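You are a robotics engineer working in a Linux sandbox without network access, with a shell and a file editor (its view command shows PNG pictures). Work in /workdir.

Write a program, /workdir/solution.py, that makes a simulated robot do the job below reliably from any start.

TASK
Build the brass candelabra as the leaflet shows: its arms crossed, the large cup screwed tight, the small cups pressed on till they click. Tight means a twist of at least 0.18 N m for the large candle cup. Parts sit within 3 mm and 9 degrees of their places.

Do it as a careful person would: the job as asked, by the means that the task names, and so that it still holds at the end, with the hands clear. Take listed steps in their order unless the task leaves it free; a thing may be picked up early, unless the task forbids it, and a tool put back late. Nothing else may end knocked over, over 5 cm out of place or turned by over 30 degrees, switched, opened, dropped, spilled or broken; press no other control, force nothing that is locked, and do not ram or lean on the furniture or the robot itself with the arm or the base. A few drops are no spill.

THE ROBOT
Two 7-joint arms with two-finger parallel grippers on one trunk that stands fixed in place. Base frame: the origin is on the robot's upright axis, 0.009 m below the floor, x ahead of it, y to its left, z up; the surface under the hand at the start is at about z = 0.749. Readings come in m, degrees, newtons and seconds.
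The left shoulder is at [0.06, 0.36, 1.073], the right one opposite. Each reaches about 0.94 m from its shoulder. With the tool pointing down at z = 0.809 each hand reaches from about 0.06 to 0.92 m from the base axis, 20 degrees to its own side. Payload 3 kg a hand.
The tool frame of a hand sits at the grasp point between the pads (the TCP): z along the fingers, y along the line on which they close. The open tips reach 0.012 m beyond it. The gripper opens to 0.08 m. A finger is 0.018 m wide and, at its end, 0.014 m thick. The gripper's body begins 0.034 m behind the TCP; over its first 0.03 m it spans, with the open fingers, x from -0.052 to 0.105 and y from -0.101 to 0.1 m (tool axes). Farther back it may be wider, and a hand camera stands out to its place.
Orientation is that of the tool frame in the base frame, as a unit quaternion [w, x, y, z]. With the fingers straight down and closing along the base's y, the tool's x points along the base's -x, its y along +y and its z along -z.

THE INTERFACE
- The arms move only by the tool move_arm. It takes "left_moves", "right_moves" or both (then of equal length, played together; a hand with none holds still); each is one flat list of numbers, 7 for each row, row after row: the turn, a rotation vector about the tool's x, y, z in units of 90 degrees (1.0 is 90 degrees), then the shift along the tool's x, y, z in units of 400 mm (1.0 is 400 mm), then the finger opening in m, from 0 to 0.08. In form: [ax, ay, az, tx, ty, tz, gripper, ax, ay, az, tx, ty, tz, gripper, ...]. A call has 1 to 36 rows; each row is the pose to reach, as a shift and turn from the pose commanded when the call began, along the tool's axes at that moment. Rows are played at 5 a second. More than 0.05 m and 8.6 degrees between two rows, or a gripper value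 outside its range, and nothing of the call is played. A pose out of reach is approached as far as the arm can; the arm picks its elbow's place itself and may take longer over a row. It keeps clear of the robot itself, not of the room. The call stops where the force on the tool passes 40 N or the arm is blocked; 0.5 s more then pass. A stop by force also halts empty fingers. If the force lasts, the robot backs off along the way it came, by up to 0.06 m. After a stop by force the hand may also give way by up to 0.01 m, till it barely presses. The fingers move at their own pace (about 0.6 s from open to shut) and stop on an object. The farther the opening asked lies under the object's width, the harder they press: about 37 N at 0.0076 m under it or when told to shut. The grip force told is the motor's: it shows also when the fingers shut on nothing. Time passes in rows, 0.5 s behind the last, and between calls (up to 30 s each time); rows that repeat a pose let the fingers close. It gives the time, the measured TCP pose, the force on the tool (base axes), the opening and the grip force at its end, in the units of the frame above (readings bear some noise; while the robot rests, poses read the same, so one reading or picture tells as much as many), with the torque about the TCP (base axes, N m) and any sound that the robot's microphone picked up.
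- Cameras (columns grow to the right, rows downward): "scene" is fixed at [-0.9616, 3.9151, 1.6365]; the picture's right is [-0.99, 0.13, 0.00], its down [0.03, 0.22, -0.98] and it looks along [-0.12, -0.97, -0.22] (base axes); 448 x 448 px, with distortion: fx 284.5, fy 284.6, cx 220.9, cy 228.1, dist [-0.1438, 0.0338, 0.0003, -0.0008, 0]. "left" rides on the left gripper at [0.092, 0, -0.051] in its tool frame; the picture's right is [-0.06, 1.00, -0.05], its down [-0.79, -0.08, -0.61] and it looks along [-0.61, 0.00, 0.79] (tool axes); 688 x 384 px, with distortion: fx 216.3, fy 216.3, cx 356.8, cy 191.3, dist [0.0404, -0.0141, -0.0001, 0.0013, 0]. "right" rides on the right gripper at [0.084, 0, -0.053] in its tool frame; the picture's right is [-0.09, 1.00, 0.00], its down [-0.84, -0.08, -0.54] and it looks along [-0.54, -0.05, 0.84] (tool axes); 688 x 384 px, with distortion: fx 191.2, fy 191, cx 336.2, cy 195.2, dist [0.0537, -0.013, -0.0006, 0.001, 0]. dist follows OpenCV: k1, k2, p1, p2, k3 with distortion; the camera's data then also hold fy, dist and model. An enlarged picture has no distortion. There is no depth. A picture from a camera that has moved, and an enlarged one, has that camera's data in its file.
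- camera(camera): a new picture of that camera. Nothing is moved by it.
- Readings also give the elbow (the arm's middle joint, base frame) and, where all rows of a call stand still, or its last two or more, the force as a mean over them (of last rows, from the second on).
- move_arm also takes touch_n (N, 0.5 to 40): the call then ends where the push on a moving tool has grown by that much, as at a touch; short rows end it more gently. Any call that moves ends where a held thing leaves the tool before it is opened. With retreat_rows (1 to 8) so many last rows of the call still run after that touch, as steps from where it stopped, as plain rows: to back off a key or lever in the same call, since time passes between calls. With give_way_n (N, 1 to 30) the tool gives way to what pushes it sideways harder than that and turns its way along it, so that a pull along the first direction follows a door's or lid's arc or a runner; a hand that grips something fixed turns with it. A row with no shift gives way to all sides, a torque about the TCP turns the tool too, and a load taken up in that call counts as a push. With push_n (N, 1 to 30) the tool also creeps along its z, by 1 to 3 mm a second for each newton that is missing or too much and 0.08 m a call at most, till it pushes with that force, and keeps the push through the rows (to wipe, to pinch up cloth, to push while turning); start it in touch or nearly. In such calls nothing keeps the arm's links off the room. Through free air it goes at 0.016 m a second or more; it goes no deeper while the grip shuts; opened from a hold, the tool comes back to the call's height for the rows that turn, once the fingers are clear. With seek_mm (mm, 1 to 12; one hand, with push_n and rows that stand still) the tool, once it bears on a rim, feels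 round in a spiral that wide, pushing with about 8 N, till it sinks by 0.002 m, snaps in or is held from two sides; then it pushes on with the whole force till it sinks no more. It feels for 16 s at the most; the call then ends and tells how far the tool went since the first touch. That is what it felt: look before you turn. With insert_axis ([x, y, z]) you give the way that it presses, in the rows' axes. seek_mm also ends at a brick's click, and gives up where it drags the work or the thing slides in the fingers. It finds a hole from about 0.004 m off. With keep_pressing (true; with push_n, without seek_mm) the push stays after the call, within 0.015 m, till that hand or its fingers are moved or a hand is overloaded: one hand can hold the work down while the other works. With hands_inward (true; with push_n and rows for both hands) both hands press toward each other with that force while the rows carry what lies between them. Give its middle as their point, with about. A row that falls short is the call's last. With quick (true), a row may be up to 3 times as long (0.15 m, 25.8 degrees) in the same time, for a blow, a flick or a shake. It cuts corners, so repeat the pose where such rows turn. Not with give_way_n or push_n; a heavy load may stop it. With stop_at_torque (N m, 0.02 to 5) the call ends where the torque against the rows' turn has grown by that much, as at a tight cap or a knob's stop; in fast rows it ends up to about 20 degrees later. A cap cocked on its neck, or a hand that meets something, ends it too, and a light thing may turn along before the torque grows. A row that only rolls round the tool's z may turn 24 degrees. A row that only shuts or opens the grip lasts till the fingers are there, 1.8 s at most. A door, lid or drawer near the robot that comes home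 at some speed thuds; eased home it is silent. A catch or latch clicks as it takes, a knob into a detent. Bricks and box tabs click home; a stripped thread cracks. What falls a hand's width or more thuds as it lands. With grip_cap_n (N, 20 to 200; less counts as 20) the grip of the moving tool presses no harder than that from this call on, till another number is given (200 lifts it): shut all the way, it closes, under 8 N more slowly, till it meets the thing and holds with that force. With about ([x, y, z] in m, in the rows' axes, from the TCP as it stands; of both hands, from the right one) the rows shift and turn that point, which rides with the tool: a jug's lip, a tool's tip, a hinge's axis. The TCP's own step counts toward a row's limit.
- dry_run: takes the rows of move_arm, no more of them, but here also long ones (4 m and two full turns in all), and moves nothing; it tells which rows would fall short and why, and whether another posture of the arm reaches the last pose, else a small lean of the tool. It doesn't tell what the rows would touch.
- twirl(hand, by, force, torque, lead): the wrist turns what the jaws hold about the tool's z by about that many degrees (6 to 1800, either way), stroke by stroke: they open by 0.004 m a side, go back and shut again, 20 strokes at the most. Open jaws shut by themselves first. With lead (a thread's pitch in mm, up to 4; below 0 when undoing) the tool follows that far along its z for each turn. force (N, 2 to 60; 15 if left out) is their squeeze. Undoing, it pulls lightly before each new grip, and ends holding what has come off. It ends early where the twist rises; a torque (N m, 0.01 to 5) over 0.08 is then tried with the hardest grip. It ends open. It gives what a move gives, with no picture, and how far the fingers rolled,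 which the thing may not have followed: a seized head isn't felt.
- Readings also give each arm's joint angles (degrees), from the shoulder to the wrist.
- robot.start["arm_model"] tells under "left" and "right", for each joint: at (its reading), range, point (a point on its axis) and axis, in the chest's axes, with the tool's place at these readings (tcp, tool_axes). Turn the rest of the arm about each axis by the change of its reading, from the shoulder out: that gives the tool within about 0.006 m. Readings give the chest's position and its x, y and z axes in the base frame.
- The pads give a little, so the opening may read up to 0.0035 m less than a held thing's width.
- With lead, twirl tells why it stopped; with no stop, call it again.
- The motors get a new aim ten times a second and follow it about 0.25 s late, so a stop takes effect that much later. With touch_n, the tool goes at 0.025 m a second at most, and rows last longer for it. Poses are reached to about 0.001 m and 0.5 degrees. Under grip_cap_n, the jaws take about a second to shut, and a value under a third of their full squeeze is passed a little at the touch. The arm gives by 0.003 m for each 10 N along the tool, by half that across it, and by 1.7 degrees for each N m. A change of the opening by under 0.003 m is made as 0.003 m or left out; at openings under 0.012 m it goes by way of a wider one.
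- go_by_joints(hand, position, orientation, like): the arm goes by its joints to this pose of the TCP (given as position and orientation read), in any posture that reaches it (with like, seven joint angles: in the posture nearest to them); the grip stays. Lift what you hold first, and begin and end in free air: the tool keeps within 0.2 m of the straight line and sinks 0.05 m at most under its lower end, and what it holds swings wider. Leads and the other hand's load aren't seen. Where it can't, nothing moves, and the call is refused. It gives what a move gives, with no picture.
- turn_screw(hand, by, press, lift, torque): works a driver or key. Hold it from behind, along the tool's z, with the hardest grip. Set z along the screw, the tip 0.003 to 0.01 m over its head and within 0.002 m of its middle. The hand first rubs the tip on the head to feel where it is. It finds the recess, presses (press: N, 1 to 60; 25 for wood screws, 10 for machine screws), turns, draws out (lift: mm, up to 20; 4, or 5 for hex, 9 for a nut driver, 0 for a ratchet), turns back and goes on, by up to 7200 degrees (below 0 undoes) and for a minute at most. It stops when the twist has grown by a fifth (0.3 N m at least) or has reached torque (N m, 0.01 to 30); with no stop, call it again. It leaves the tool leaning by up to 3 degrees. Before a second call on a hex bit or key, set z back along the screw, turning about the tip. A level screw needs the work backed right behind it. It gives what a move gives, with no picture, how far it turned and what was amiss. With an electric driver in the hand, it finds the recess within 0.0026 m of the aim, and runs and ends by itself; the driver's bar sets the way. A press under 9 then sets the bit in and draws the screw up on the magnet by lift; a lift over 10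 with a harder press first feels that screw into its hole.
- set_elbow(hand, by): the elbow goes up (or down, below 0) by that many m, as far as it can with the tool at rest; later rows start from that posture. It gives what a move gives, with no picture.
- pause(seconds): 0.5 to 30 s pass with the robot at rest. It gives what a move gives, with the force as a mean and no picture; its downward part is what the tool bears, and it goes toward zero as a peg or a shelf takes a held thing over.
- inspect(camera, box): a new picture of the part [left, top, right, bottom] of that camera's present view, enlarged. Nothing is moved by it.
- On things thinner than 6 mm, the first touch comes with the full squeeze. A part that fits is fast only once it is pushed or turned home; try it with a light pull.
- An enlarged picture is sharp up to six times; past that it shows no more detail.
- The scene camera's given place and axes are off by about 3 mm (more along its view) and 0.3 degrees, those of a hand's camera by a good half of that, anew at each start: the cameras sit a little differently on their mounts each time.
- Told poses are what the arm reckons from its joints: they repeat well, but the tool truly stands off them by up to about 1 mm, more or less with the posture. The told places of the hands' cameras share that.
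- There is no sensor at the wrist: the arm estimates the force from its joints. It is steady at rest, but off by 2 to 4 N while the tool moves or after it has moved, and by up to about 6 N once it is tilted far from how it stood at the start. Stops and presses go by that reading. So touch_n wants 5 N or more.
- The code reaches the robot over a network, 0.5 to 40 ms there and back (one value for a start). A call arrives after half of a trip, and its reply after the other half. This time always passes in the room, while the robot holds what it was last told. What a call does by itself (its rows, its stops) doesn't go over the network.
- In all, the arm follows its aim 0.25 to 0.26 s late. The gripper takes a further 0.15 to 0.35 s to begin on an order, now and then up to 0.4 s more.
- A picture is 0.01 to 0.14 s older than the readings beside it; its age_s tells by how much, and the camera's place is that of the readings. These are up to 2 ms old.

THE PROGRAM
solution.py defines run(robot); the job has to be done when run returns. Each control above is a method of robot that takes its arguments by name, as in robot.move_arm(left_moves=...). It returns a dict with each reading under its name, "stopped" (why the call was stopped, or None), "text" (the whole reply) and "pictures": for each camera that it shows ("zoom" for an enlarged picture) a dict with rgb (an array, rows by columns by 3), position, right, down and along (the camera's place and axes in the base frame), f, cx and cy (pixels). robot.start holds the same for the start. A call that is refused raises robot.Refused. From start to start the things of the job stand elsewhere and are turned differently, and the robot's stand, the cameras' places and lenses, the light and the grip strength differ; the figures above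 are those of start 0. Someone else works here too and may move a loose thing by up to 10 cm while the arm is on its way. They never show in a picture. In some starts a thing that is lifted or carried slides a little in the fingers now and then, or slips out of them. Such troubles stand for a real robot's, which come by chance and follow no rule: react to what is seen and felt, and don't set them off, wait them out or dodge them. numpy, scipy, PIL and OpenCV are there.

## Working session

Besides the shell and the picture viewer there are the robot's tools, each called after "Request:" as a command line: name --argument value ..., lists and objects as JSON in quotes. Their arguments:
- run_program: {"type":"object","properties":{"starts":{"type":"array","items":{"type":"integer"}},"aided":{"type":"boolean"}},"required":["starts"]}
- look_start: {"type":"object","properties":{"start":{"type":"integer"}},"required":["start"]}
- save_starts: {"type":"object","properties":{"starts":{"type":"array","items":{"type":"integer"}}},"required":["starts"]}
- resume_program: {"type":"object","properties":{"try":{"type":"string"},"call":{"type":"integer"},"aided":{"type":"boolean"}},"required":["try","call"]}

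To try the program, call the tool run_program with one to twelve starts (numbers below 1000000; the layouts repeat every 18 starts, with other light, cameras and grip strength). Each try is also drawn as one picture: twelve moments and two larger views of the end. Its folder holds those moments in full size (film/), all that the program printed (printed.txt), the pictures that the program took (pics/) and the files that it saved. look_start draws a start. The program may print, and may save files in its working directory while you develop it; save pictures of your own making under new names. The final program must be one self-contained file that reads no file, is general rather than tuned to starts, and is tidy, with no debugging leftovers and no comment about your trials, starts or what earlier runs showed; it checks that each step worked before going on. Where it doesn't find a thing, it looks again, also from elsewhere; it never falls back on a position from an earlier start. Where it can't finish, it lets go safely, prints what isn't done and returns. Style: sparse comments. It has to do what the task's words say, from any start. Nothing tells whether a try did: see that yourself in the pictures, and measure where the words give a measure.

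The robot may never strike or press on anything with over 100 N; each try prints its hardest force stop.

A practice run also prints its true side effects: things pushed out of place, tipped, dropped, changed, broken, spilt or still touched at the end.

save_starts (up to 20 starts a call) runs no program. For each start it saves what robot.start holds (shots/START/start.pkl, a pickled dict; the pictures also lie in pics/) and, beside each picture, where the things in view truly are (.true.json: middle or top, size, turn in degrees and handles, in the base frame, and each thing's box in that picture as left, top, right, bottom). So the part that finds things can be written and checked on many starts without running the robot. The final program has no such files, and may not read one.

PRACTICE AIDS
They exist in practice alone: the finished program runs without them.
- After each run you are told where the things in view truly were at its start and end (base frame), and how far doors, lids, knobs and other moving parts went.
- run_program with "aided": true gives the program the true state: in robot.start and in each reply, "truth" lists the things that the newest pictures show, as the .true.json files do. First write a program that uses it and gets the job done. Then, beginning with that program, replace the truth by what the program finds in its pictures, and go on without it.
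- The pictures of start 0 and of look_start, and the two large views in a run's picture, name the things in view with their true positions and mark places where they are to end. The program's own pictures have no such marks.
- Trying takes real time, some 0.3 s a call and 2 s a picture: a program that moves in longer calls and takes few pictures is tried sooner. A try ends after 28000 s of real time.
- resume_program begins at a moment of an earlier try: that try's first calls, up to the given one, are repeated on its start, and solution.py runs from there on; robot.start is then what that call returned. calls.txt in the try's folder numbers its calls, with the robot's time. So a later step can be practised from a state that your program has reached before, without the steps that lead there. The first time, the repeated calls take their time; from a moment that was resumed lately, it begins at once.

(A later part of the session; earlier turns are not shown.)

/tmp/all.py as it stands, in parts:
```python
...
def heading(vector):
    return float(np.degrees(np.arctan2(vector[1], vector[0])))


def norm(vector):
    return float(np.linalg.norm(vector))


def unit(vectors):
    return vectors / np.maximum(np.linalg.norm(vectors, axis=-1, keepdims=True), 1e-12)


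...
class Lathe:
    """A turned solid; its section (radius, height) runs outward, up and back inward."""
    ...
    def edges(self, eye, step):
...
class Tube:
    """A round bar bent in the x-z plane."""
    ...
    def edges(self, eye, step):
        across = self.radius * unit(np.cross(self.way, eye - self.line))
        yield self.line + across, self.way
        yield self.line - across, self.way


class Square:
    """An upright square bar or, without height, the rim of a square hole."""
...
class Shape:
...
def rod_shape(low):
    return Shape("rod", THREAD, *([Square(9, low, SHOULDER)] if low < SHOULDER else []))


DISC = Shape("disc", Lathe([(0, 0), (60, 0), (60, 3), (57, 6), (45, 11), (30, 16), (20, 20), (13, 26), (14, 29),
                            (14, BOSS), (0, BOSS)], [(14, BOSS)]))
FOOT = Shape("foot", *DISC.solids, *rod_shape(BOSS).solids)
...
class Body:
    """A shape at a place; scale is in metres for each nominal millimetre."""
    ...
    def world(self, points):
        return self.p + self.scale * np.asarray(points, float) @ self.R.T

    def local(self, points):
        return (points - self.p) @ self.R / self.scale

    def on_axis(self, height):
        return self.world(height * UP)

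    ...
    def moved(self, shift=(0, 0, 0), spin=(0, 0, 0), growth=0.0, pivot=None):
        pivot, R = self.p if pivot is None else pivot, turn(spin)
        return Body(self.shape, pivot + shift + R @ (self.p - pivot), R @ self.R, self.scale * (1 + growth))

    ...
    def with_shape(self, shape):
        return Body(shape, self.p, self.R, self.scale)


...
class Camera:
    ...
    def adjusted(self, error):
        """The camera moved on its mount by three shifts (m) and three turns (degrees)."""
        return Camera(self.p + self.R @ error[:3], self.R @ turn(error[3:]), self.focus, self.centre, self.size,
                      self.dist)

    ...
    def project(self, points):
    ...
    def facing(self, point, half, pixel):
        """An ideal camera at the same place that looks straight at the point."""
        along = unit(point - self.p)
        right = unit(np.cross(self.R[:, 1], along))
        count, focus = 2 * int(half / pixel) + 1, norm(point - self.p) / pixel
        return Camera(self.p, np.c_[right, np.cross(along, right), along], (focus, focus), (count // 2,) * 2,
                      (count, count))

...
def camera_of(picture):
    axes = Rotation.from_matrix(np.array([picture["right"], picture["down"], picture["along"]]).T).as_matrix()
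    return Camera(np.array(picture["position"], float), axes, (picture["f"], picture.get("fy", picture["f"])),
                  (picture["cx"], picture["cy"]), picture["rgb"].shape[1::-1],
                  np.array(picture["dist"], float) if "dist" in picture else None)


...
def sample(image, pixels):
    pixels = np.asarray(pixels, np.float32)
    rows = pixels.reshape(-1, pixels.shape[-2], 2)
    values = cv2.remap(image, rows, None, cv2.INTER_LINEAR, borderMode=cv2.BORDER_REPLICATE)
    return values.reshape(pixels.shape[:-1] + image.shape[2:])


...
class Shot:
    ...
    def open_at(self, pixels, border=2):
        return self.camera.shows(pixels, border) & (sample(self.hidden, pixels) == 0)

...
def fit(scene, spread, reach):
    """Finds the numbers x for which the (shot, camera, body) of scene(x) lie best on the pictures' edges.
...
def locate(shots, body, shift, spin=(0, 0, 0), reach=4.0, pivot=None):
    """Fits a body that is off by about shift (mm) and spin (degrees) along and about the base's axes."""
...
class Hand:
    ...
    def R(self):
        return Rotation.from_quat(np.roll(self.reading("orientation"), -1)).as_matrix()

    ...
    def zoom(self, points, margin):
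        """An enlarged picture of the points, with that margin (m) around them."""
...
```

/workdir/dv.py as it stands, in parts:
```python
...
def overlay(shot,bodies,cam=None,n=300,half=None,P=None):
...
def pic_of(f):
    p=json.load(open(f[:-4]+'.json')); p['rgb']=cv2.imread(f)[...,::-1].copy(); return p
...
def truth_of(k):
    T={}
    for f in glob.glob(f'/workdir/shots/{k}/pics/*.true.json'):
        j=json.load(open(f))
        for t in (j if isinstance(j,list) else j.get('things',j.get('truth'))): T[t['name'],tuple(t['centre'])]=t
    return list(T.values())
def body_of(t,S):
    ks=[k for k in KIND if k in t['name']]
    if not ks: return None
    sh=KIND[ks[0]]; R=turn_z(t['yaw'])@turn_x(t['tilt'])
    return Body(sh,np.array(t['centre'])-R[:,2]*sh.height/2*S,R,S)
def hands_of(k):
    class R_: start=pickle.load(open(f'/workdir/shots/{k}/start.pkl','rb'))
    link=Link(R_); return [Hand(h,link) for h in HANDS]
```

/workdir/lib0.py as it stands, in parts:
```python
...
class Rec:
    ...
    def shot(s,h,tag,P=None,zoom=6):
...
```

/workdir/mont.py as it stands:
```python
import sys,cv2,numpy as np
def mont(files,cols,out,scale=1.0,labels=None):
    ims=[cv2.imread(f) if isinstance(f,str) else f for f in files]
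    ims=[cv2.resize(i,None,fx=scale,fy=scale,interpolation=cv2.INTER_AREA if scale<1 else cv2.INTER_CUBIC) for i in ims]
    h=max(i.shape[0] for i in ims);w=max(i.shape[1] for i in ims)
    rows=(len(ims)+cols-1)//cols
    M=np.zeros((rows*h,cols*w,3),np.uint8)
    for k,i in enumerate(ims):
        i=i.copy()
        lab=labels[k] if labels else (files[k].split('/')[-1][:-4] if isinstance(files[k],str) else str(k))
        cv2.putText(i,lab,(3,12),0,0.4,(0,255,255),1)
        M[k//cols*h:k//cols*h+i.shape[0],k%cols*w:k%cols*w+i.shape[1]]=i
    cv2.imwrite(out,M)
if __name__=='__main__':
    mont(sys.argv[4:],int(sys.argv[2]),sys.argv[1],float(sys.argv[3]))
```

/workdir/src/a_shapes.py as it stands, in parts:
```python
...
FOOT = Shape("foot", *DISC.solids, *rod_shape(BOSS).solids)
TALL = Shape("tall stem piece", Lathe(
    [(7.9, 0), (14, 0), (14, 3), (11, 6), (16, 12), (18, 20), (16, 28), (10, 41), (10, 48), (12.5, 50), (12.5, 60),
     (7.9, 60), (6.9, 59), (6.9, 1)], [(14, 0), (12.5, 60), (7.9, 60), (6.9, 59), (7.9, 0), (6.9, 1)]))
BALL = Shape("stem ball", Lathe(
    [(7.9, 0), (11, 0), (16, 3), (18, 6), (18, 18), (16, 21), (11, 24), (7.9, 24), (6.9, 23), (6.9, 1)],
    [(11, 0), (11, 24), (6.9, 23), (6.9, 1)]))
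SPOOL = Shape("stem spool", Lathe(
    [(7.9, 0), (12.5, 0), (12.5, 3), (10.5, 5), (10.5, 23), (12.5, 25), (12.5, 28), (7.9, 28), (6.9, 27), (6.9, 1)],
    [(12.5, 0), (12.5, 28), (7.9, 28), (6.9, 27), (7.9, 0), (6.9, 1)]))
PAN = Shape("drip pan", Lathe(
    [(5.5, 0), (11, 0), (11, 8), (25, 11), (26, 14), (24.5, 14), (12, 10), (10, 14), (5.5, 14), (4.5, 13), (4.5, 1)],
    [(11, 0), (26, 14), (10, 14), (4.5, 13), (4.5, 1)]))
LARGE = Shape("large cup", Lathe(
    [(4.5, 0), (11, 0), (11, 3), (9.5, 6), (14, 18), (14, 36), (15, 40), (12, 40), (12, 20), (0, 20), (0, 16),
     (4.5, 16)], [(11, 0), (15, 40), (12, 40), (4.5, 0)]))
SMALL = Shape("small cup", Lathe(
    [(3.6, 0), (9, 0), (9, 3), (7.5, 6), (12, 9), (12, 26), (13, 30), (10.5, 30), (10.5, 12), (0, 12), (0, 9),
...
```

```bash
cd /workdir && cat > t4.py <<'E'
from dv import *
def load(k):
    H=hands_of(k); T=truth_of(k); ft=[t for t in T if 'foot' in t['name']][0]; S=ft['size'][2]/206
    B=[b for b in (body_of(t,S) for t in T) if b]; foot=[b for b in B if b.shape is FOOT][0]
    out=[]; hi=-1; last=None
    for f in sorted(glob.glob(f'runs/010_start{k}/pics/*zoom.png')):
        p=pic_of(f); c=camera_of(p)
        C=[('tip',foot.with_shape(rod_shape(165))),('disc',foot.with_shape(DISC))]+[(i,b) for i,b in enumerate(B) if b is not foot]
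        def off(b):
            u=c.project(b.world(b.shape.hull)); return norm((u.min(0)+u.max(0))/2-np.array(c.size)/2)+0.3*abs(np.ptp(u,axis=0)[1]-300)
        tag,b=min(C,key=lambda cb:off(cb[1]))
        if tag=='tip' and last not in('disc',): hi+=1
        last=tag
        h=H[min(hi,1)]; R=c.R@h.lens.R.T; P=c.p-R@h.lens.p
        out.append((min(hi,1),tag,Shot(p['rgb'],c,(P,R),0.08),f))
    return H,B,foot,out
def calib(foot,views):
    def scene(x):
        f=foot.moved(x[:3],(0,0,x[3]),x[4]); return [(s,s.camera.adjusted(x[5:]),f.with_shape(sh)) for s,sh in views]
    x,sc=fit(scene,[.002,.002,.002,3,.005,.002,.002,.002,.2,.2,.2],5)
    return foot.moved(x[:3],(0,0,x[3]),x[4]),x[5:],sc
if __name__=='__main__':
  ALL={}
  ims=[]
  for k in (0,12,6):
    H,B,foot,V=load(k); print([(v[0],v[1]) for v in V if isinstance(v[1],str)]); F=[]
    rs=rod_shape(150)
    for hi in (0,1):
        views=[(s,rs if tag=='tip' else DISC) for h,tag,s,_ in V if h==hi and tag in('tip','disc')]
        t=time.time(); f,e,sc=calib(foot,views); F.append(f)
        print(k,hi,(f.p-foot.p)*1e3,round(heading(f.R[:,0])-heading(foot.R[:,0]),1),round(f.scale*1e3,4),round(foot.scale*1e3,4),e*[1e3,1e3,1e3,1,1,1],round(sc,2),round(time.time()-t,1))
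        for h,tag,s,_ in V:
            if h==hi: s.camera=s.camera.adjusted(e)
        for s,sh in views:
            g=locate([s],f.with_shape(sh),(1,1,0),reach=3); print('   ',((g.p-f.p)*1e3).round(2)[:2],round(g.score,2),end='')
            if k==12 or (k==6 and hi==0): ims.append(overlay(s,[f.with_shape(sh)],P=f.on_axis(185) if sh is rs else None,half=0.025 if sh is rs else None,n=200))
        print()
    ALL[k]=(B,F,[(h,tag,s.camera.p,s.camera.R,s.tool,f) for h,tag,s,f in V])
    ALL[k]=([(b.shape.name,b.p,b.R) for b in B],[(f.p,f.R,f.scale) for f in F],ALL[k][2])
  pickle.dump(ALL,open('cal.pkl','wb'))
  mont(ims,8,'v/a.png')
E
python t4.py
```

```text
[(0, 'tip'), (0, 'disc'), (0, 'tip'), (0, 'disc'), (0, 'tip'), (0, 'disc'), (0, 'tip'), (0, 'disc'), (1, 'tip'), (1, 'disc'), (1, 'tip'), (1, 'disc'), (1, 'tip'), (1, 'disc'), (1, 'tip'), (1, 'disc')]
0 0 [-0.1614  0.0123 -0.3241] 1.1 1.0489 1.0485 [-0.2756 -0.718   1.2791 -0.1875  0.1967 -0.0327] 0.44 0.2
    [-0.98 -0.53] 0.54    [0.01 0.11] 0.54    [ 0.61 -0.22] 0.54    [-0.03  0.  ] 0.48    [-0.17  0.89] 0.48    [-0.1   0.12] 0.54    [0.64 0.84] 0.51    [-0.24  0.14] 0.31
0 1 [-0.2026 -0.3566  0.561 ] 0.5 1.0497 1.0485 [-0.2434 -0.6103 -0.6177 -0.0639 -0.1273 -0.1764] 0.47 0.2
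    [0.71 0.  ] 0.57    [0.24 0.04] 0.49    [-0.23  0.96] 0.44    [0.01 0.09] 0.49    [ 0.74 -0.49] 0.52    [ 0.12 -0.06] 0.48    [0.68 0.38] 0.55    [-0.16 -0.18] 0.42
[(0, 'tip'), (0, 'disc'), (1, 'tip'), (1, 'disc'), (1, 'tip'), (1, 'disc'), (1, 'tip'), (1, 'disc'), (1, 'tip'), (1, 'disc')]
12 0 [-0.0762 -1.3071  0.9493] 0.1 1.0213 1.0194 [ 1.0443 -0.7432  0.9767 -0.105  -0.057  -0.0143] 0.63 0.0
    [ 0.51 -0.5 ] 0.64    [-0.02 -0.01] 0.6
12 1 [0.2158 0.697  0.8855] 0.0 1.0221 1.0194 [-1.7836  0.1982  1.232  -0.069  -0.0347  0.0746] 0.57 0.2
    [0.05 0.01] 0.6    [-0.01  0.14] 0.59    [0.13 0.57] 0.61    [0.03 0.07] 0.59    [ 0.54 -0.5 ] 0.61    [0.19 0.18] 0.54    [0.32 0.79] 0.6    [-0.01 -0.05] 0.62
[(0, 'tip'), (0, 'disc'), (0, 'tip'), (0, 'disc'), (0, 'tip'), (0, 'disc'), (0, 'tip'), (0, 'disc'), (0, 'tip'), (0, 'disc'), (1, 'tip'), (1, 'disc'), (1, 'tip'), (1, 'disc'), (1, 'tip'), (1, 'disc'), (1, 'tip'), (1, 'disc')]
6 0 [ 0.2634  1.0574 -0.3362] -3.2 0.9611 0.9612 [ 0.615  -2.6216 -0.1548 -0.2157  0.0657  0.0544] 0.48 0.2
    [ 0.6  -0.01] 0.5    [-0.14  0.26] 0.52    [ 0.16 -0.11] 0.51    [-0.   -0.01] 0.48    [0.7  1.28] 0.53    [-0.16  0.03] 0.49    [-0.08 -0.05] 0.53    [-0.14  0.32] 0.42    [-0.08 -0.02] 0.63    [0.   0.13] 0.52
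6 1 [-0.1609  0.011  -0.6332] -2.1 0.9612 0.9612 [-0.87   -0.9885  0.3896 -0.1704 -0.166   0.0785] 0.49 0.2
    [-0.01 -0.75] 0.58    [-0.11 -0.13] 0.54    [-0.    0.07] 0.54    [ 0.06 -0.02] 0.54    [-0.05  0.08] 0.55    [-0.12  0.05] 0.52    [0.33 0.07] 0.54    [-1.01 -0.58] 0.39
```

```bash
cd /workdir && cat > t5.py <<'E'
from t4 import *
from scipy.optimize import least_squares
def across(shot,body,pivot,mm,reach,depth=0,spin=0):
    A=shot.camera.facing(pivot,1,1).R
    sp=[mm*1e-3,mm*1e-3,max(depth,1e-3)*1e-3,max(spin,1e-3)]
    pl=lambda x: body.moved(A@x[:3],(0,0,x[3]))
    x,sc=fit(lambda x:[(shot,shot.camera,pl(x))],sp,reach)
    return pl(x),x,sc
if __name__=='__main__':
  ims=[];labs=[];ALL={}
  for k in (0,12,6):
    H,B,foot,V=load(k); rs=rod_shape(160); F=[];E=[]
    for hi in (0,1):
        obs=[]
        for h,tag,s,_ in V:
            if h==hi and tag in('tip','disc'):
                ref=190 if tag=='tip' else 3
                g,x,sc=across(s,foot.with_shape(rs if tag=='tip' else DISC),foot.on_axis(ref),2,5,3,3*(tag=='tip'))
                obs.append((s,tag,s.camera.project(g.on_axis(ref)),g.on_axis(ref),x[3],sc))
                if k!=12 and hi==0 and (tag=='tip' or len(obs)<3): ims.append(overlay(s,[g],P=g.on_axis(185) if tag=='tip' else None,half=0.022 if tag=='tip' else None,n=260)); labs.append(f'{sc:.2f} {x[3]:.1f}')
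        def res(x):
            P={'tip':foot.on_axis(190)+x[[0,1,2]]*1e-3,'disc':foot.on_axis(3)+x[[0,1,3]]*1e-3}; e=x[4:]*[1e-3,1e-3,1e-3,1,1,1]
            return np.r_[np.concatenate([(s.camera.adjusted(e).project(P[tag])-u)/s.camera.focus[0]*norm(P[tag]-s.camera.p)*1e3 for s,tag,u,*_ in obs]),0.15*x[4:]/[2,2,2,.2,.2,.2]]
        r=least_squares(res,np.zeros(10)); x=r.x; S=foot.scale+(x[2]-x[3])*1e-3/187
        e=x[4:]*[1e-3,1e-3,1e-3,1,1,1]
        print(k,hi,x.round(2),'S',round(S*1e3,4)); print('   res',np.hypot(*r.fun[:-6].reshape(-1,2).T).round(2))
        f=Body(FOOT,foot.p+x[[0,1,3]]*1e-3,foot.R,S); F.append((f.p,f.R,S)); E.append(e)
        print('   size-scale',np.array([foot.scale*1e3*norm(f.on_axis(190 if tag=='tip' else 3)-s.camera.adjusted(e).p)/norm(P-s.camera.p) for s,tag,u,P,*_ in obs]).round(3),'yaw',[round(float(o[4]),1) for o in obs if o[1]=='tip'])
    ALL[k]=(F,E)
  pickle.dump(ALL,open('cal.pkl','wb'))
  mont(ims,6,'v/a.png',1,labs)
E
python t5.py
```

```text
0 0 [-0.2   0.2  -1.43 -2.13  0.9  -2.03  0.95 -0.36 -0.42  1.  ] S 1.0523
   res [0.46 0.25 0.19 0.15 0.17 0.18 0.42 0.33]
   size-scale [0.991 1.055 1.044 1.055 1.034 1.055 1.039 1.04 ] yaw [0.9, 2.0, 0.4, -3.2]
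0 1 [-0.18 -0.39  0.84 -0.35 -0.36  0.37  0.08  0.19 -0.13 -0.14] S 1.055
   res [0.32 0.21 0.62 0.18 0.44 0.11 0.08 0.04]
   size-scale [1.015 1.054 0.968 1.054 0.996 1.053 1.03  1.05 ] yaw [-2.2, -1.8, -1.2, 1.6]
12 0 [-10.82   9.02  77.86 175.89  -0.    -0.     0.     0.    -0.     0.  ] S 0.4952
   res [0. 0.]
   size-scale [0.48  0.491] yaw [0.3]
12 1 [ 0.37  1.    1.33  0.17 -1.98 -0.19 -0.21 -0.19  0.04  0.02] S 1.0256
   res [0.45 0.18 0.3  0.3  0.09 0.19 0.15 0.06]
   size-scale [0.966 1.027 0.984 1.028 0.971 1.029 1.021 1.029] yaw [-0.4, 3.2, 0.1, 1.1]
6 0 [ 0.2   1.08 -1.03 -0.73  0.52 -2.11  0.44 -0.08  0.09  0.03] S 0.9596
   res [0.14 0.36 0.1  0.16 0.56 0.09 0.4  0.23 0.27 0.26]
   size-scale [0.947 0.962 0.947 0.962 0.925 0.962 0.924 0.959 0.965 0.963] yaw [-0.2, -1.7, -1.1, -0.8, -4.3]
6 1 [ -0.21  -0.02  -1.84 -13.39  -1.56  -0.23   0.1    0.61   0.04  -0.2 ] S 1.023
   res [0.64 0.22 0.42 0.18 0.22 0.11 0.35 0.16]
   size-scale [0.901 1.003 0.921 1.004 0.935 1.003 0.949 1.025] yaw [-1.1, 5.6, 0.6, 3.1]
```

View /workdir/v/a.png

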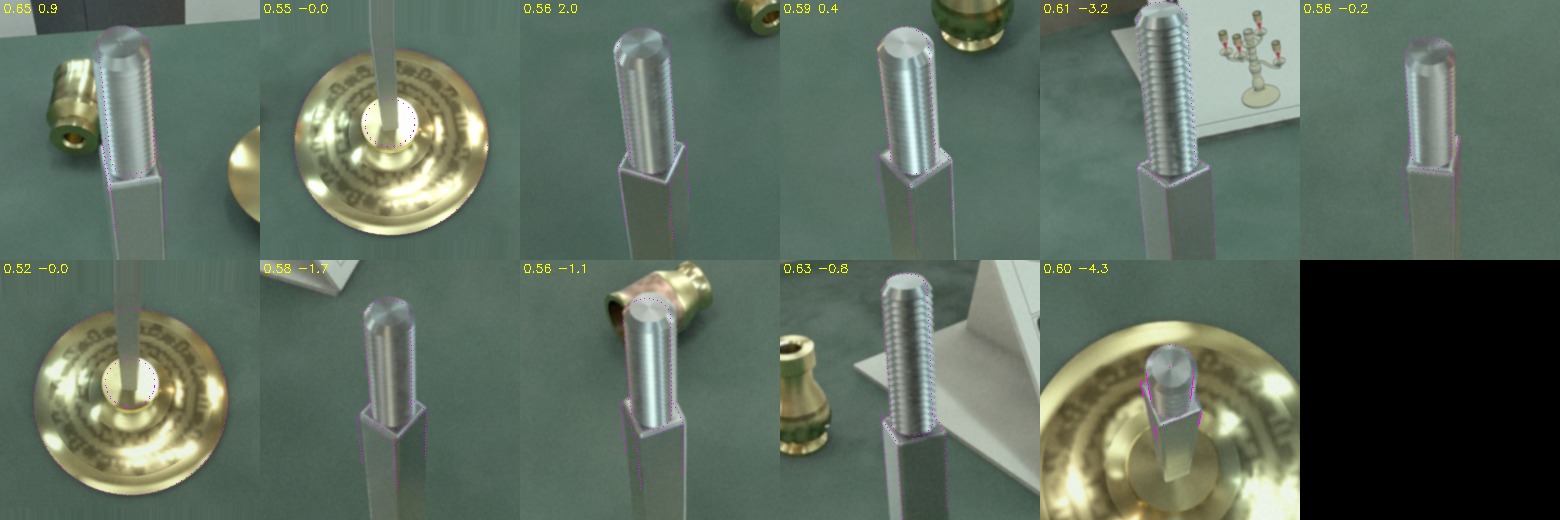

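```bash
cd /workdir && cat > t6.py <<'E'
from t5 import *
import t1
cal=pickle.load(open('cal.pkl','rb'))
DATA={}
for k in (0,12,6):
    H,B,foot,V=load(k)
    for h,tag,s,_ in V:
        b=foot.with_shape(rod_shape(160) if tag=='tip' else DISC) if isinstance(tag,str) else B[tag]
        DATA.setdefault(b.shape.name,[]).append([s,b,0])
for i,s,b in t1.items:
    if i in (8,12,16,21,14,23): continue
    DATA.setdefault(b.shape.name,[]).append([s,b,1.0 if 7<=i<=32 else 0])
def pivot(b): return b.on_axis(190) if b.shape.name=='rod' else b.centre
def refit(d,shape,reach,depth):
    s,b,tl=d; b=b.with_shape(shape); P=pivot(b); A=s.camera.facing(P,1,1).R
    sp=[reach*4e-4,reach*4e-4,depth*1e-3,tl+0.05,tl+0.05,1.0]
    pl=lambda x:b.moved(A@x[:3],x[3:],pivot=P)
    x,sc=fit(lambda x:[(s,s.camera,pl(x))],sp,reach); d[1]=pl(x); return sc
def resp(D,shape):
    tot=0
    for s,b,_ in D:
        c=s.camera; pts,w=shape.edges(b.local(c.p),0.7); u=c.project(b.world(pts)); t=unit(c.project(b.world(pts+0.1*w))-u); n=t[:,::-1]*[1,-1]
        ok=s.open_at(u,4); u,n=u[ok],n[ok]
        g=lambda o:np.linalg.norm(sample(s.image,u+(o+1)*n)-sample(s.image,u+(o-1)*n),axis=1)/2/s.grain
        tot+=(np.log(2+g(0))-0.5*np.log(2+g(4))-0.5*np.log(2+g(-4))).mean()
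    return tot/len(D)
def tune(name,make,v,fixed=(),depth=2):
    D=DATA[name]; v=np.array(v,float); sc=[refit(d,make(v),5,depth) for d in D]; r0=resp(D,make(v))
    for steps in (np.arange(-1,1.01,0.2),np.arange(-.4,.41,0.1),np.arange(-.15,.16,0.05)):
        for i in range(len(v)):
            if i in fixed: continue
            rs=[resp(D,make(v+np.eye(len(v))[i]*d))-0.002*abs(d) for d in steps]; v[i]+=steps[np.argmax(rs)]
        sc2=[refit(d,make(v),2,depth/2) for d in D]
    print(name,len(D),v.round(2).tolist(),'resp %.3f -> %.3f'%(r0,resp(D,make(v))),'score %.2f -> %.2f'%(np.mean(sc),np.mean(sc2)),flush=True)
def lathe(name,f):
    def make(v):
        sec=f(*v); cr=[p[:2] for p in sec if len(p)>2]; return Shape(name,Lathe([p[:2] for p in sec],cr))
    return make
J={
'rod':(lambda v:Shape('rod',Lathe([(0,v[0]),(v[1],v[0]),(v[1],v[2]),(v[3],206),(0,206)],[(v[3],206)]),Square(v[4],160,v[0])),[178,3.9,204.8,2.9,9],(),0.3),
'disc':(lathe('disc',lambda a,b,c,d,e:[(0,0),(60,0),(60,a),(b,c),(45,11),(30,16),(20,20),(13,26),(d,29),(d,e,1),(0,e)]),[3,57,6,14.5,32],(),2),
'tall stem piece':(lathe('tall stem piece',lambda a,b,c,d,e,f,g,h,i,j,k,l,m,n,o,p,q:[(p,0),(a,0),(a,b),(c,d),(e,f),(18,g),(h,i),(j,k),(j,l),(m,n),(m,60,1),(p,60,1),(q,o,1),(q,1)]),[14,3,11,6,16,12,20,16,28,10,41,48,12.5,50,59,7.9,6.9],(),2),
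'stem ball':(lathe('stem ball',lambda a,b,c,d,o,p,q:[(p,0),(a,0),(b,c),(18,d),(18,24-d),(b,24-c),(a,24,1),(p,24,1),(q,24-o,1),(q,o)]),[11,16,3,6,1,7.9,6.9],(),2),
'stem spool':(lathe('stem spool',lambda a,b,c,o,p,q:[(p,0),(12.5,0),(12.5,a),(b,c),(b,28-c),(12.5,28-a),(12.5,28,1),(p,28,1),(q,28-o,1),(q,o)]),[3,10.5,5,1,7.9,6.9],(),2),
'drip pan':(lathe('drip pan',lambda a,b,c,d,e,f,g,h,o,p,q:[(p,0),(a,0,1),(a,b),(c,d),(26,14,1),(e,14),(f,g),(h,14,1),(p,14),(q,14-o,1),(q,o,1)]),[11,8,25,11,24.5,12,10,10,1,5.5,4.5],(),2),
'large cup':(lathe('large cup',lambda a,b,c,d,e,f,g,h,i:[(i,0,1),(a,0,1),(a,b),(c,d),(e,f),(e,g),(15,40,1),(h,40,1),(h,20),(0,20),(0,16),(i,16)]),[11,3,9.5,6,14,18,36,12,4.5],(),2),
'small cup':(lathe('small cup',lambda a,b,c,d,e,f,g,h,i:[(i,0,1),(a,0,1),(a,b),(c,d),(e,f),(e,g),(13,30,1),(h,30,1),(h,12),(0,12),(0,9),(i,9)]),[9,3,7.5,6,12,9,26,10.5,3.6],(),2),
}
if __name__=='__main__':
    ims=[]
    for n in [n for n in J if any(a in n for a in sys.argv[2:])]:
        tune(n,*J[n]); D=DATA[n]
        for s,b,_ in [D[i] for i in np.linspace(0,len(D)-1,4).astype(int)]:
            ims.append(overlay(s,[b],P=b.on_axis(190) if n=='rod' else None,half=0.02 if n=='rod' else 1.05*b.scale*np.hypot(b.shape.radius,b.shape.height/2),n=360))
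    mont(ims,4,sys.argv[1])
E
(OMP_NUM_THREADS=1 python t6.py v/a.png rod tall ball spool &  OMP_NUM_THREADS=1 python t6.py v/b.png disc pan cup; wait)
```

```text
disc 25 [3.2, 57.15, 6.1, 15.85, 31.6] resp 0.238 -> 1.471 score 0.52 -> 0.76
drip pan 12 [10.95, 8.0, 24.95, 10.85, 24.5, 12.2, 11.0, 10.0, 1.05, 5.5, 4.5] resp 1.867 -> 1.911 score 0.82 -> 0.83
rod 26 [177.85, 4.0, 204.8, 3.05, 8.7] resp 0.912 -> 1.122 score 0.63 -> 0.69
large cup 12 [11.25, 3.2, 10.1, 5.7, 14.2, 17.2, 34.85, 12.4, 5.2] resp 0.695 -> 1.063 score 0.48 -> 0.60
small cup 24 [8.7, 3.15, 7.8, 6.0, 12.0, 9.5, 27.45, 10.5, 4.25] resp 1.669 -> 1.762 score 0.71 -> 0.74
tall stem piece 12 [13.95, 2.9, 11.9, 5.7, 16.35, 11.55, 19.35, 15.75, 28.2, 10.2, 41.6, 47.75, 12.9, 50.15, 58.95, 7.8, 6.7] resp 1.060 -> 1.688 score 0.54 -> 0.74
stem ball 11 [12.0, 16.4, 3.05, 5.3, 1.1, 7.85, 6.85] resp 0.848 -> 1.543 score 0.49 -> 0.73
stem spool 14 [3.3, 10.2, 5.45, 1.45, 7.75, 6.85] resp 0.949 -> 1.462 score 0.52 -> 0.62
```

View /workdir/v/a.png

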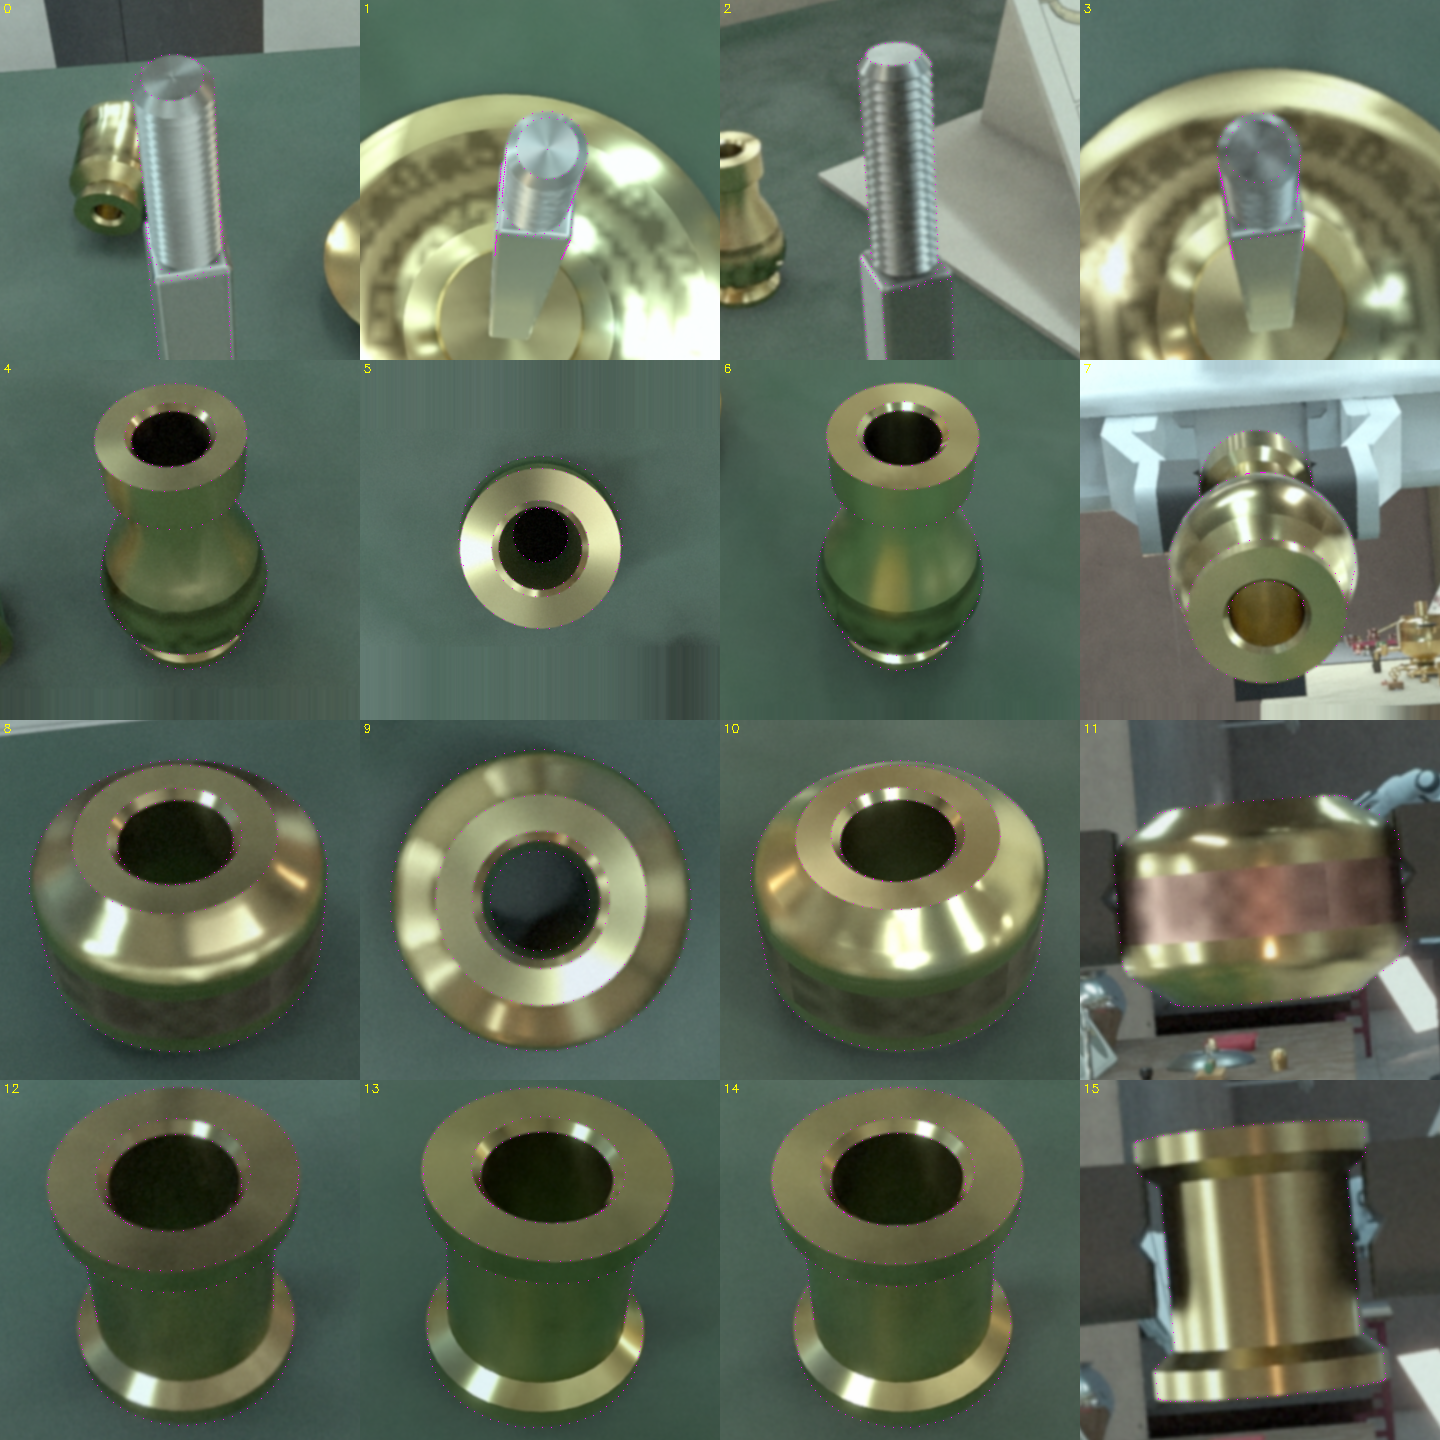

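View /workdir/v/b.png

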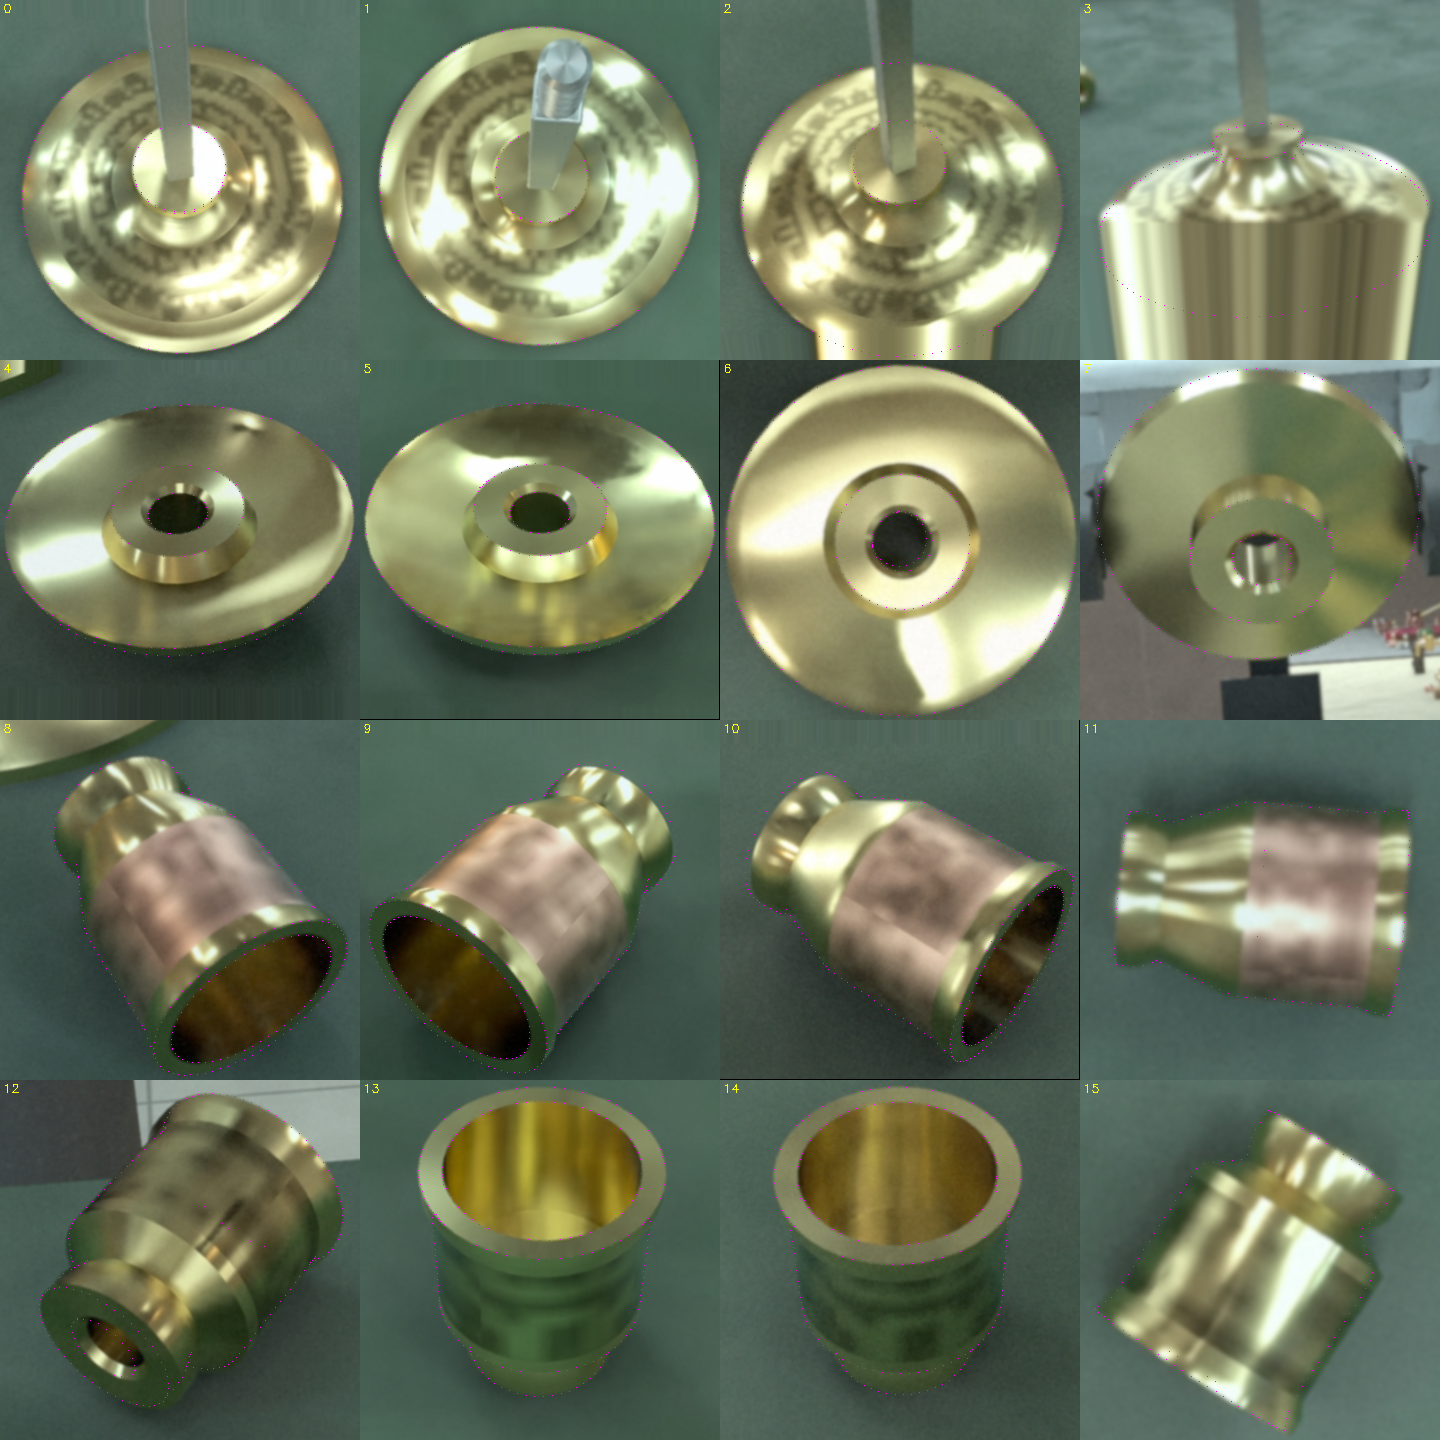

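```bash
cd /workdir && cat > t7.py <<'E'
from t6 import *
def arm(name):
    def make(v):
        reach,hr,sq,tr,a,b,c,d,e,f,g,h,i,j,k=v[:15]; zs=v[15:]
        xs=[11,0.2*reach,0.3*reach,0.42*reach,0.55*reach,0.68*reach,0.8*reach,0.92*reach,reach-1.7]
        bend=list(zip(xs,zs))+[(reach,12),(reach,21)]
        sec=[(0,21),(5,21),(19,a),(20,b),(c,b),(d,e),(f,g),(h,g),(h,i),(j,k),(0,k)]
        sa=[Lathe(sec,[(20,b),(f,g),(j,k)],x) for x in (reach,-reach)]
        return Shape(name,Lathe([(0,0),(hr,0),(hr,18),(0,18)],[(hr,18)]),Square(sq,18,18),*sa,*[Tube([(w*x,z) for x,z in bend],tr) for w in (1,-1)])
    return make
A=[12.5,10,3.3,26,29,18.5,10,25,9,28,3.4,34.8,2.2,36,10.5,13,15,13,7.5,4,3,4.3,7.3]
J={
'disc':(lathe('disc',lambda a,b,c,d,e,f:[(0,0),(60,0),(60,a),(b,c),(45,11),(30,16),(20,20),(14,26),(d,f),(d,e,1),(0,e)]),[3,57,6,16,32,29],(),2),
'tall stem piece':(lathe('tall stem piece',lambda a,b,c,d,e,f,g,h,i,j,k,l,m,n,o,p,q,r:[(p,0),(a,0),(a,b),(c,d),(e,f),(r,g),(h,i),(j,k),(j,l),(m,n),(m,60,1),(p,60,1),(q,o,1),(q,1)]),[14,3,12,6,16.5,12,20,16,28,10,42,48,13,50,59,7.8,6.8,18],(),2),
'stem ball':(lathe('stem ball',lambda a,b,c,d,o,p,q,r:[(p,0),(a,0),(b,c),(r,d),(r,24-d),(b,24-c),(a,24,1),(p,24,1),(q,24-o,1),(q,o)]),[12,16.5,3,6,1,7.8,6.8,18],(),2),
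'stem spool':(lathe('stem spool',lambda a,b,c,o,p,q,r:[(p,0),(r,0),(r,a,1),(b,c,1),(b,28-c),(r,28-a),(r,28,1),(p,28,1),(q,28-o,1),(q,o)]),[3,10,5,1,7.8,6.8,12],(),2),
'large cup':(lathe('large cup',lambda a,b,c,d,e,f,g,h,i,r,z:[(i+1,0,1),(a,0,1),(a,b),(c,d),(e,f,1),(e,g,1),(r,z),(r,40,1),(h,40,1),(h,20),(0,20),(0,16),(i,16),(i,1)]),[11,3,10,6,14,18,36,12.3,4.2,15,38.5],(),2),
'small cup':(lathe('small cup',lambda a,b,c,d,e,f,g,h,i,r,z:[(i+1,0,1),(a,0,1),(a,b),(c,d),(e,f),(e,g),(r,z),(r,30,1),(h,30,1),(h,12),(0,12),(0,9),(i,9),(i,1)]),[9,3,8,6,12,10,26,10.5,3.3,13,28.5],(),2),
'long arm':(arm('long arm'),[95]+A,(0,),2),'short arm':(arm('short arm'),[66]+A,(0,),2)}
if __name__=='__main__':
    for n in [n for n in J if any(a in n for a in sys.argv[1:])]:
        if 'arm' in n: DATA[n]=DATA[n][::2]+DATA[n][-3:]
        tune(n,*J[n])
E
(OMP_NUM_THREADS=1 timeout 570 python t7.py tall ball spool long &  OMP_NUM_THREADS=1 timeout 570 python t7.py disc cup short; wait); python - <<'E'
from dv import *
Z={}
for k in range(18):
    T=truth_of(k); f=[t for t in T if 'foot' in t['name']]
    if f:
        for t in T: Z.setdefault(t['name'],[]).append(np.sort(t['size'])/f[0]['size'][2]*206)
for n in Z: print(n,np.mean(Z[n],0).round(1),np.std(Z[n],0).round(1))
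E
```

```text
disc 25 [3.25, 58.05, 6.0, 15.9, 31.65, 30.55] resp 1.458 -> 1.603 score 0.75 -> 0.79
large cup 12 [11.35, 3.1, 10.1, 5.8, 14.35, 18.0, 36.0, 12.65, 4.3, 15.3, 37.9] resp 0.872 -> 1.162 score 0.56 -> 0.67
tall stem piece 12 [14.05, 2.75, 11.8, 5.65, 16.9, 12.05, 19.25, 16.05, 27.8, 10.2, 41.0, 47.4, 13.0, 50.0, 58.95, 7.85, 6.8, 18.2] resp 1.634 -> 1.723 score 0.73 -> 0.77
stem ball 11 [12.0, 16.4, 3.1, 5.25, 1.1, 7.85, 6.8, 17.9] resp 1.494 -> 1.546 score 0.71 -> 0.74
stem spool 14 [3.3, 9.95, 5.3, 1.6, 7.7, 6.8, 12.35] resp 0.706 -> 1.351 score 0.47 -> 0.59
small cup 24 [8.6, 3.1, 8.3, 6.0, 12.0, 9.65, 24.55, 10.5, 3.1, 13.0, 29.7] resp 1.642 -> 1.744 score 0.72 -> 0.74
long arm 10 [95.0, 12.3, 9.7, 3.4, 26.0, 29.0, 18.5, 10.85, 25.9, 10.0, 28.2, 3.4, 34.85, 2.3, 36.0, 9.55, 13.2, 15.9, 12.8, 7.15, 4.2, 3.45, 4.7, 7.3] resp 1.085 -> 1.306 score 0.63 -> 0.68
short arm 13 [66.0, 12.1, 9.7, 3.55, 25.9, 29.05, 18.5, 10.65, 25.6, 10.0, 28.1, 3.6, 34.35, 2.3, 36.0, 11.1, 12.8, 15.1, 12.1, 6.45, 3.9, 3.35, 3.9, 7.25] resp 1.008 -> 1.408 score 0.61 -> 0.70
tall stem piece [34.3 36.  60. ] [0.3 0.3 0.3]
copper-banded stem ball [24.  34.3 36. ] [0.4 0.3 0.3]
long candelabra arm [ 37.  40. 230.] [0.3 0.3 0.6]
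short stem spool [23.7 24.9 28. ] [0.3 0.3 0.3]
short candelabra arm [ 37.1  40.  171.9] [0.3 0.3 0.4]
drip pan [13.9 49.4 52. ] [0.3 0.3 0.3]
large candle cup [29. 30. 40.] [0.3 0.3 0.3]
small candle cup [24.9 25.9 30. ] [0.3 0.3 0.3]
candelabra foot [120. 120. 206.] [0.4 0.4 0. ]
candelabra leaflet [191.8 264.2 418.2] [ 9.7 13.4 21.1]
```

```bash
cd /workdir && cat > t8.py <<'E'
from t6 import *
tune('stem spool',lathe('stem spool',lambda a,b,c,o,p,q,r,A,C,R:[(p,0),(r,0),(r,a,1),(b,c,1),(b,28-C),(R,28-A),(R,28,1),(p,28,1),(q,28-o,1),(q,o)]),[3,10.2,6,1,7.8,6.8,12.5,3,5,12.5],(),3)
D=DATA['stem spool']
def ov(s,b):
    im=overlay(s,[b],half=1.05*b.scale*np.hypot(b.shape.radius,b.shape.height/2),n=400); m=(im==(255,0,255)).all(-1); im[cv2.dilate(m.astype(np.uint8),np.ones((2,2)))>0]=(255,0,255); return im
mont([ov(s,b) for s,b,_ in (D[0],D[3],D[7],D[-1])],4,'v/a.png')
E
python t8.py
```

```text
stem spool 14 [3.2, 10.2, 5.25, 1.1, 7.65, 6.65, 12.65, 2.95, 5.2, 12.7] resp 1.418 -> 2.049 score 0.58 -> 0.81
```

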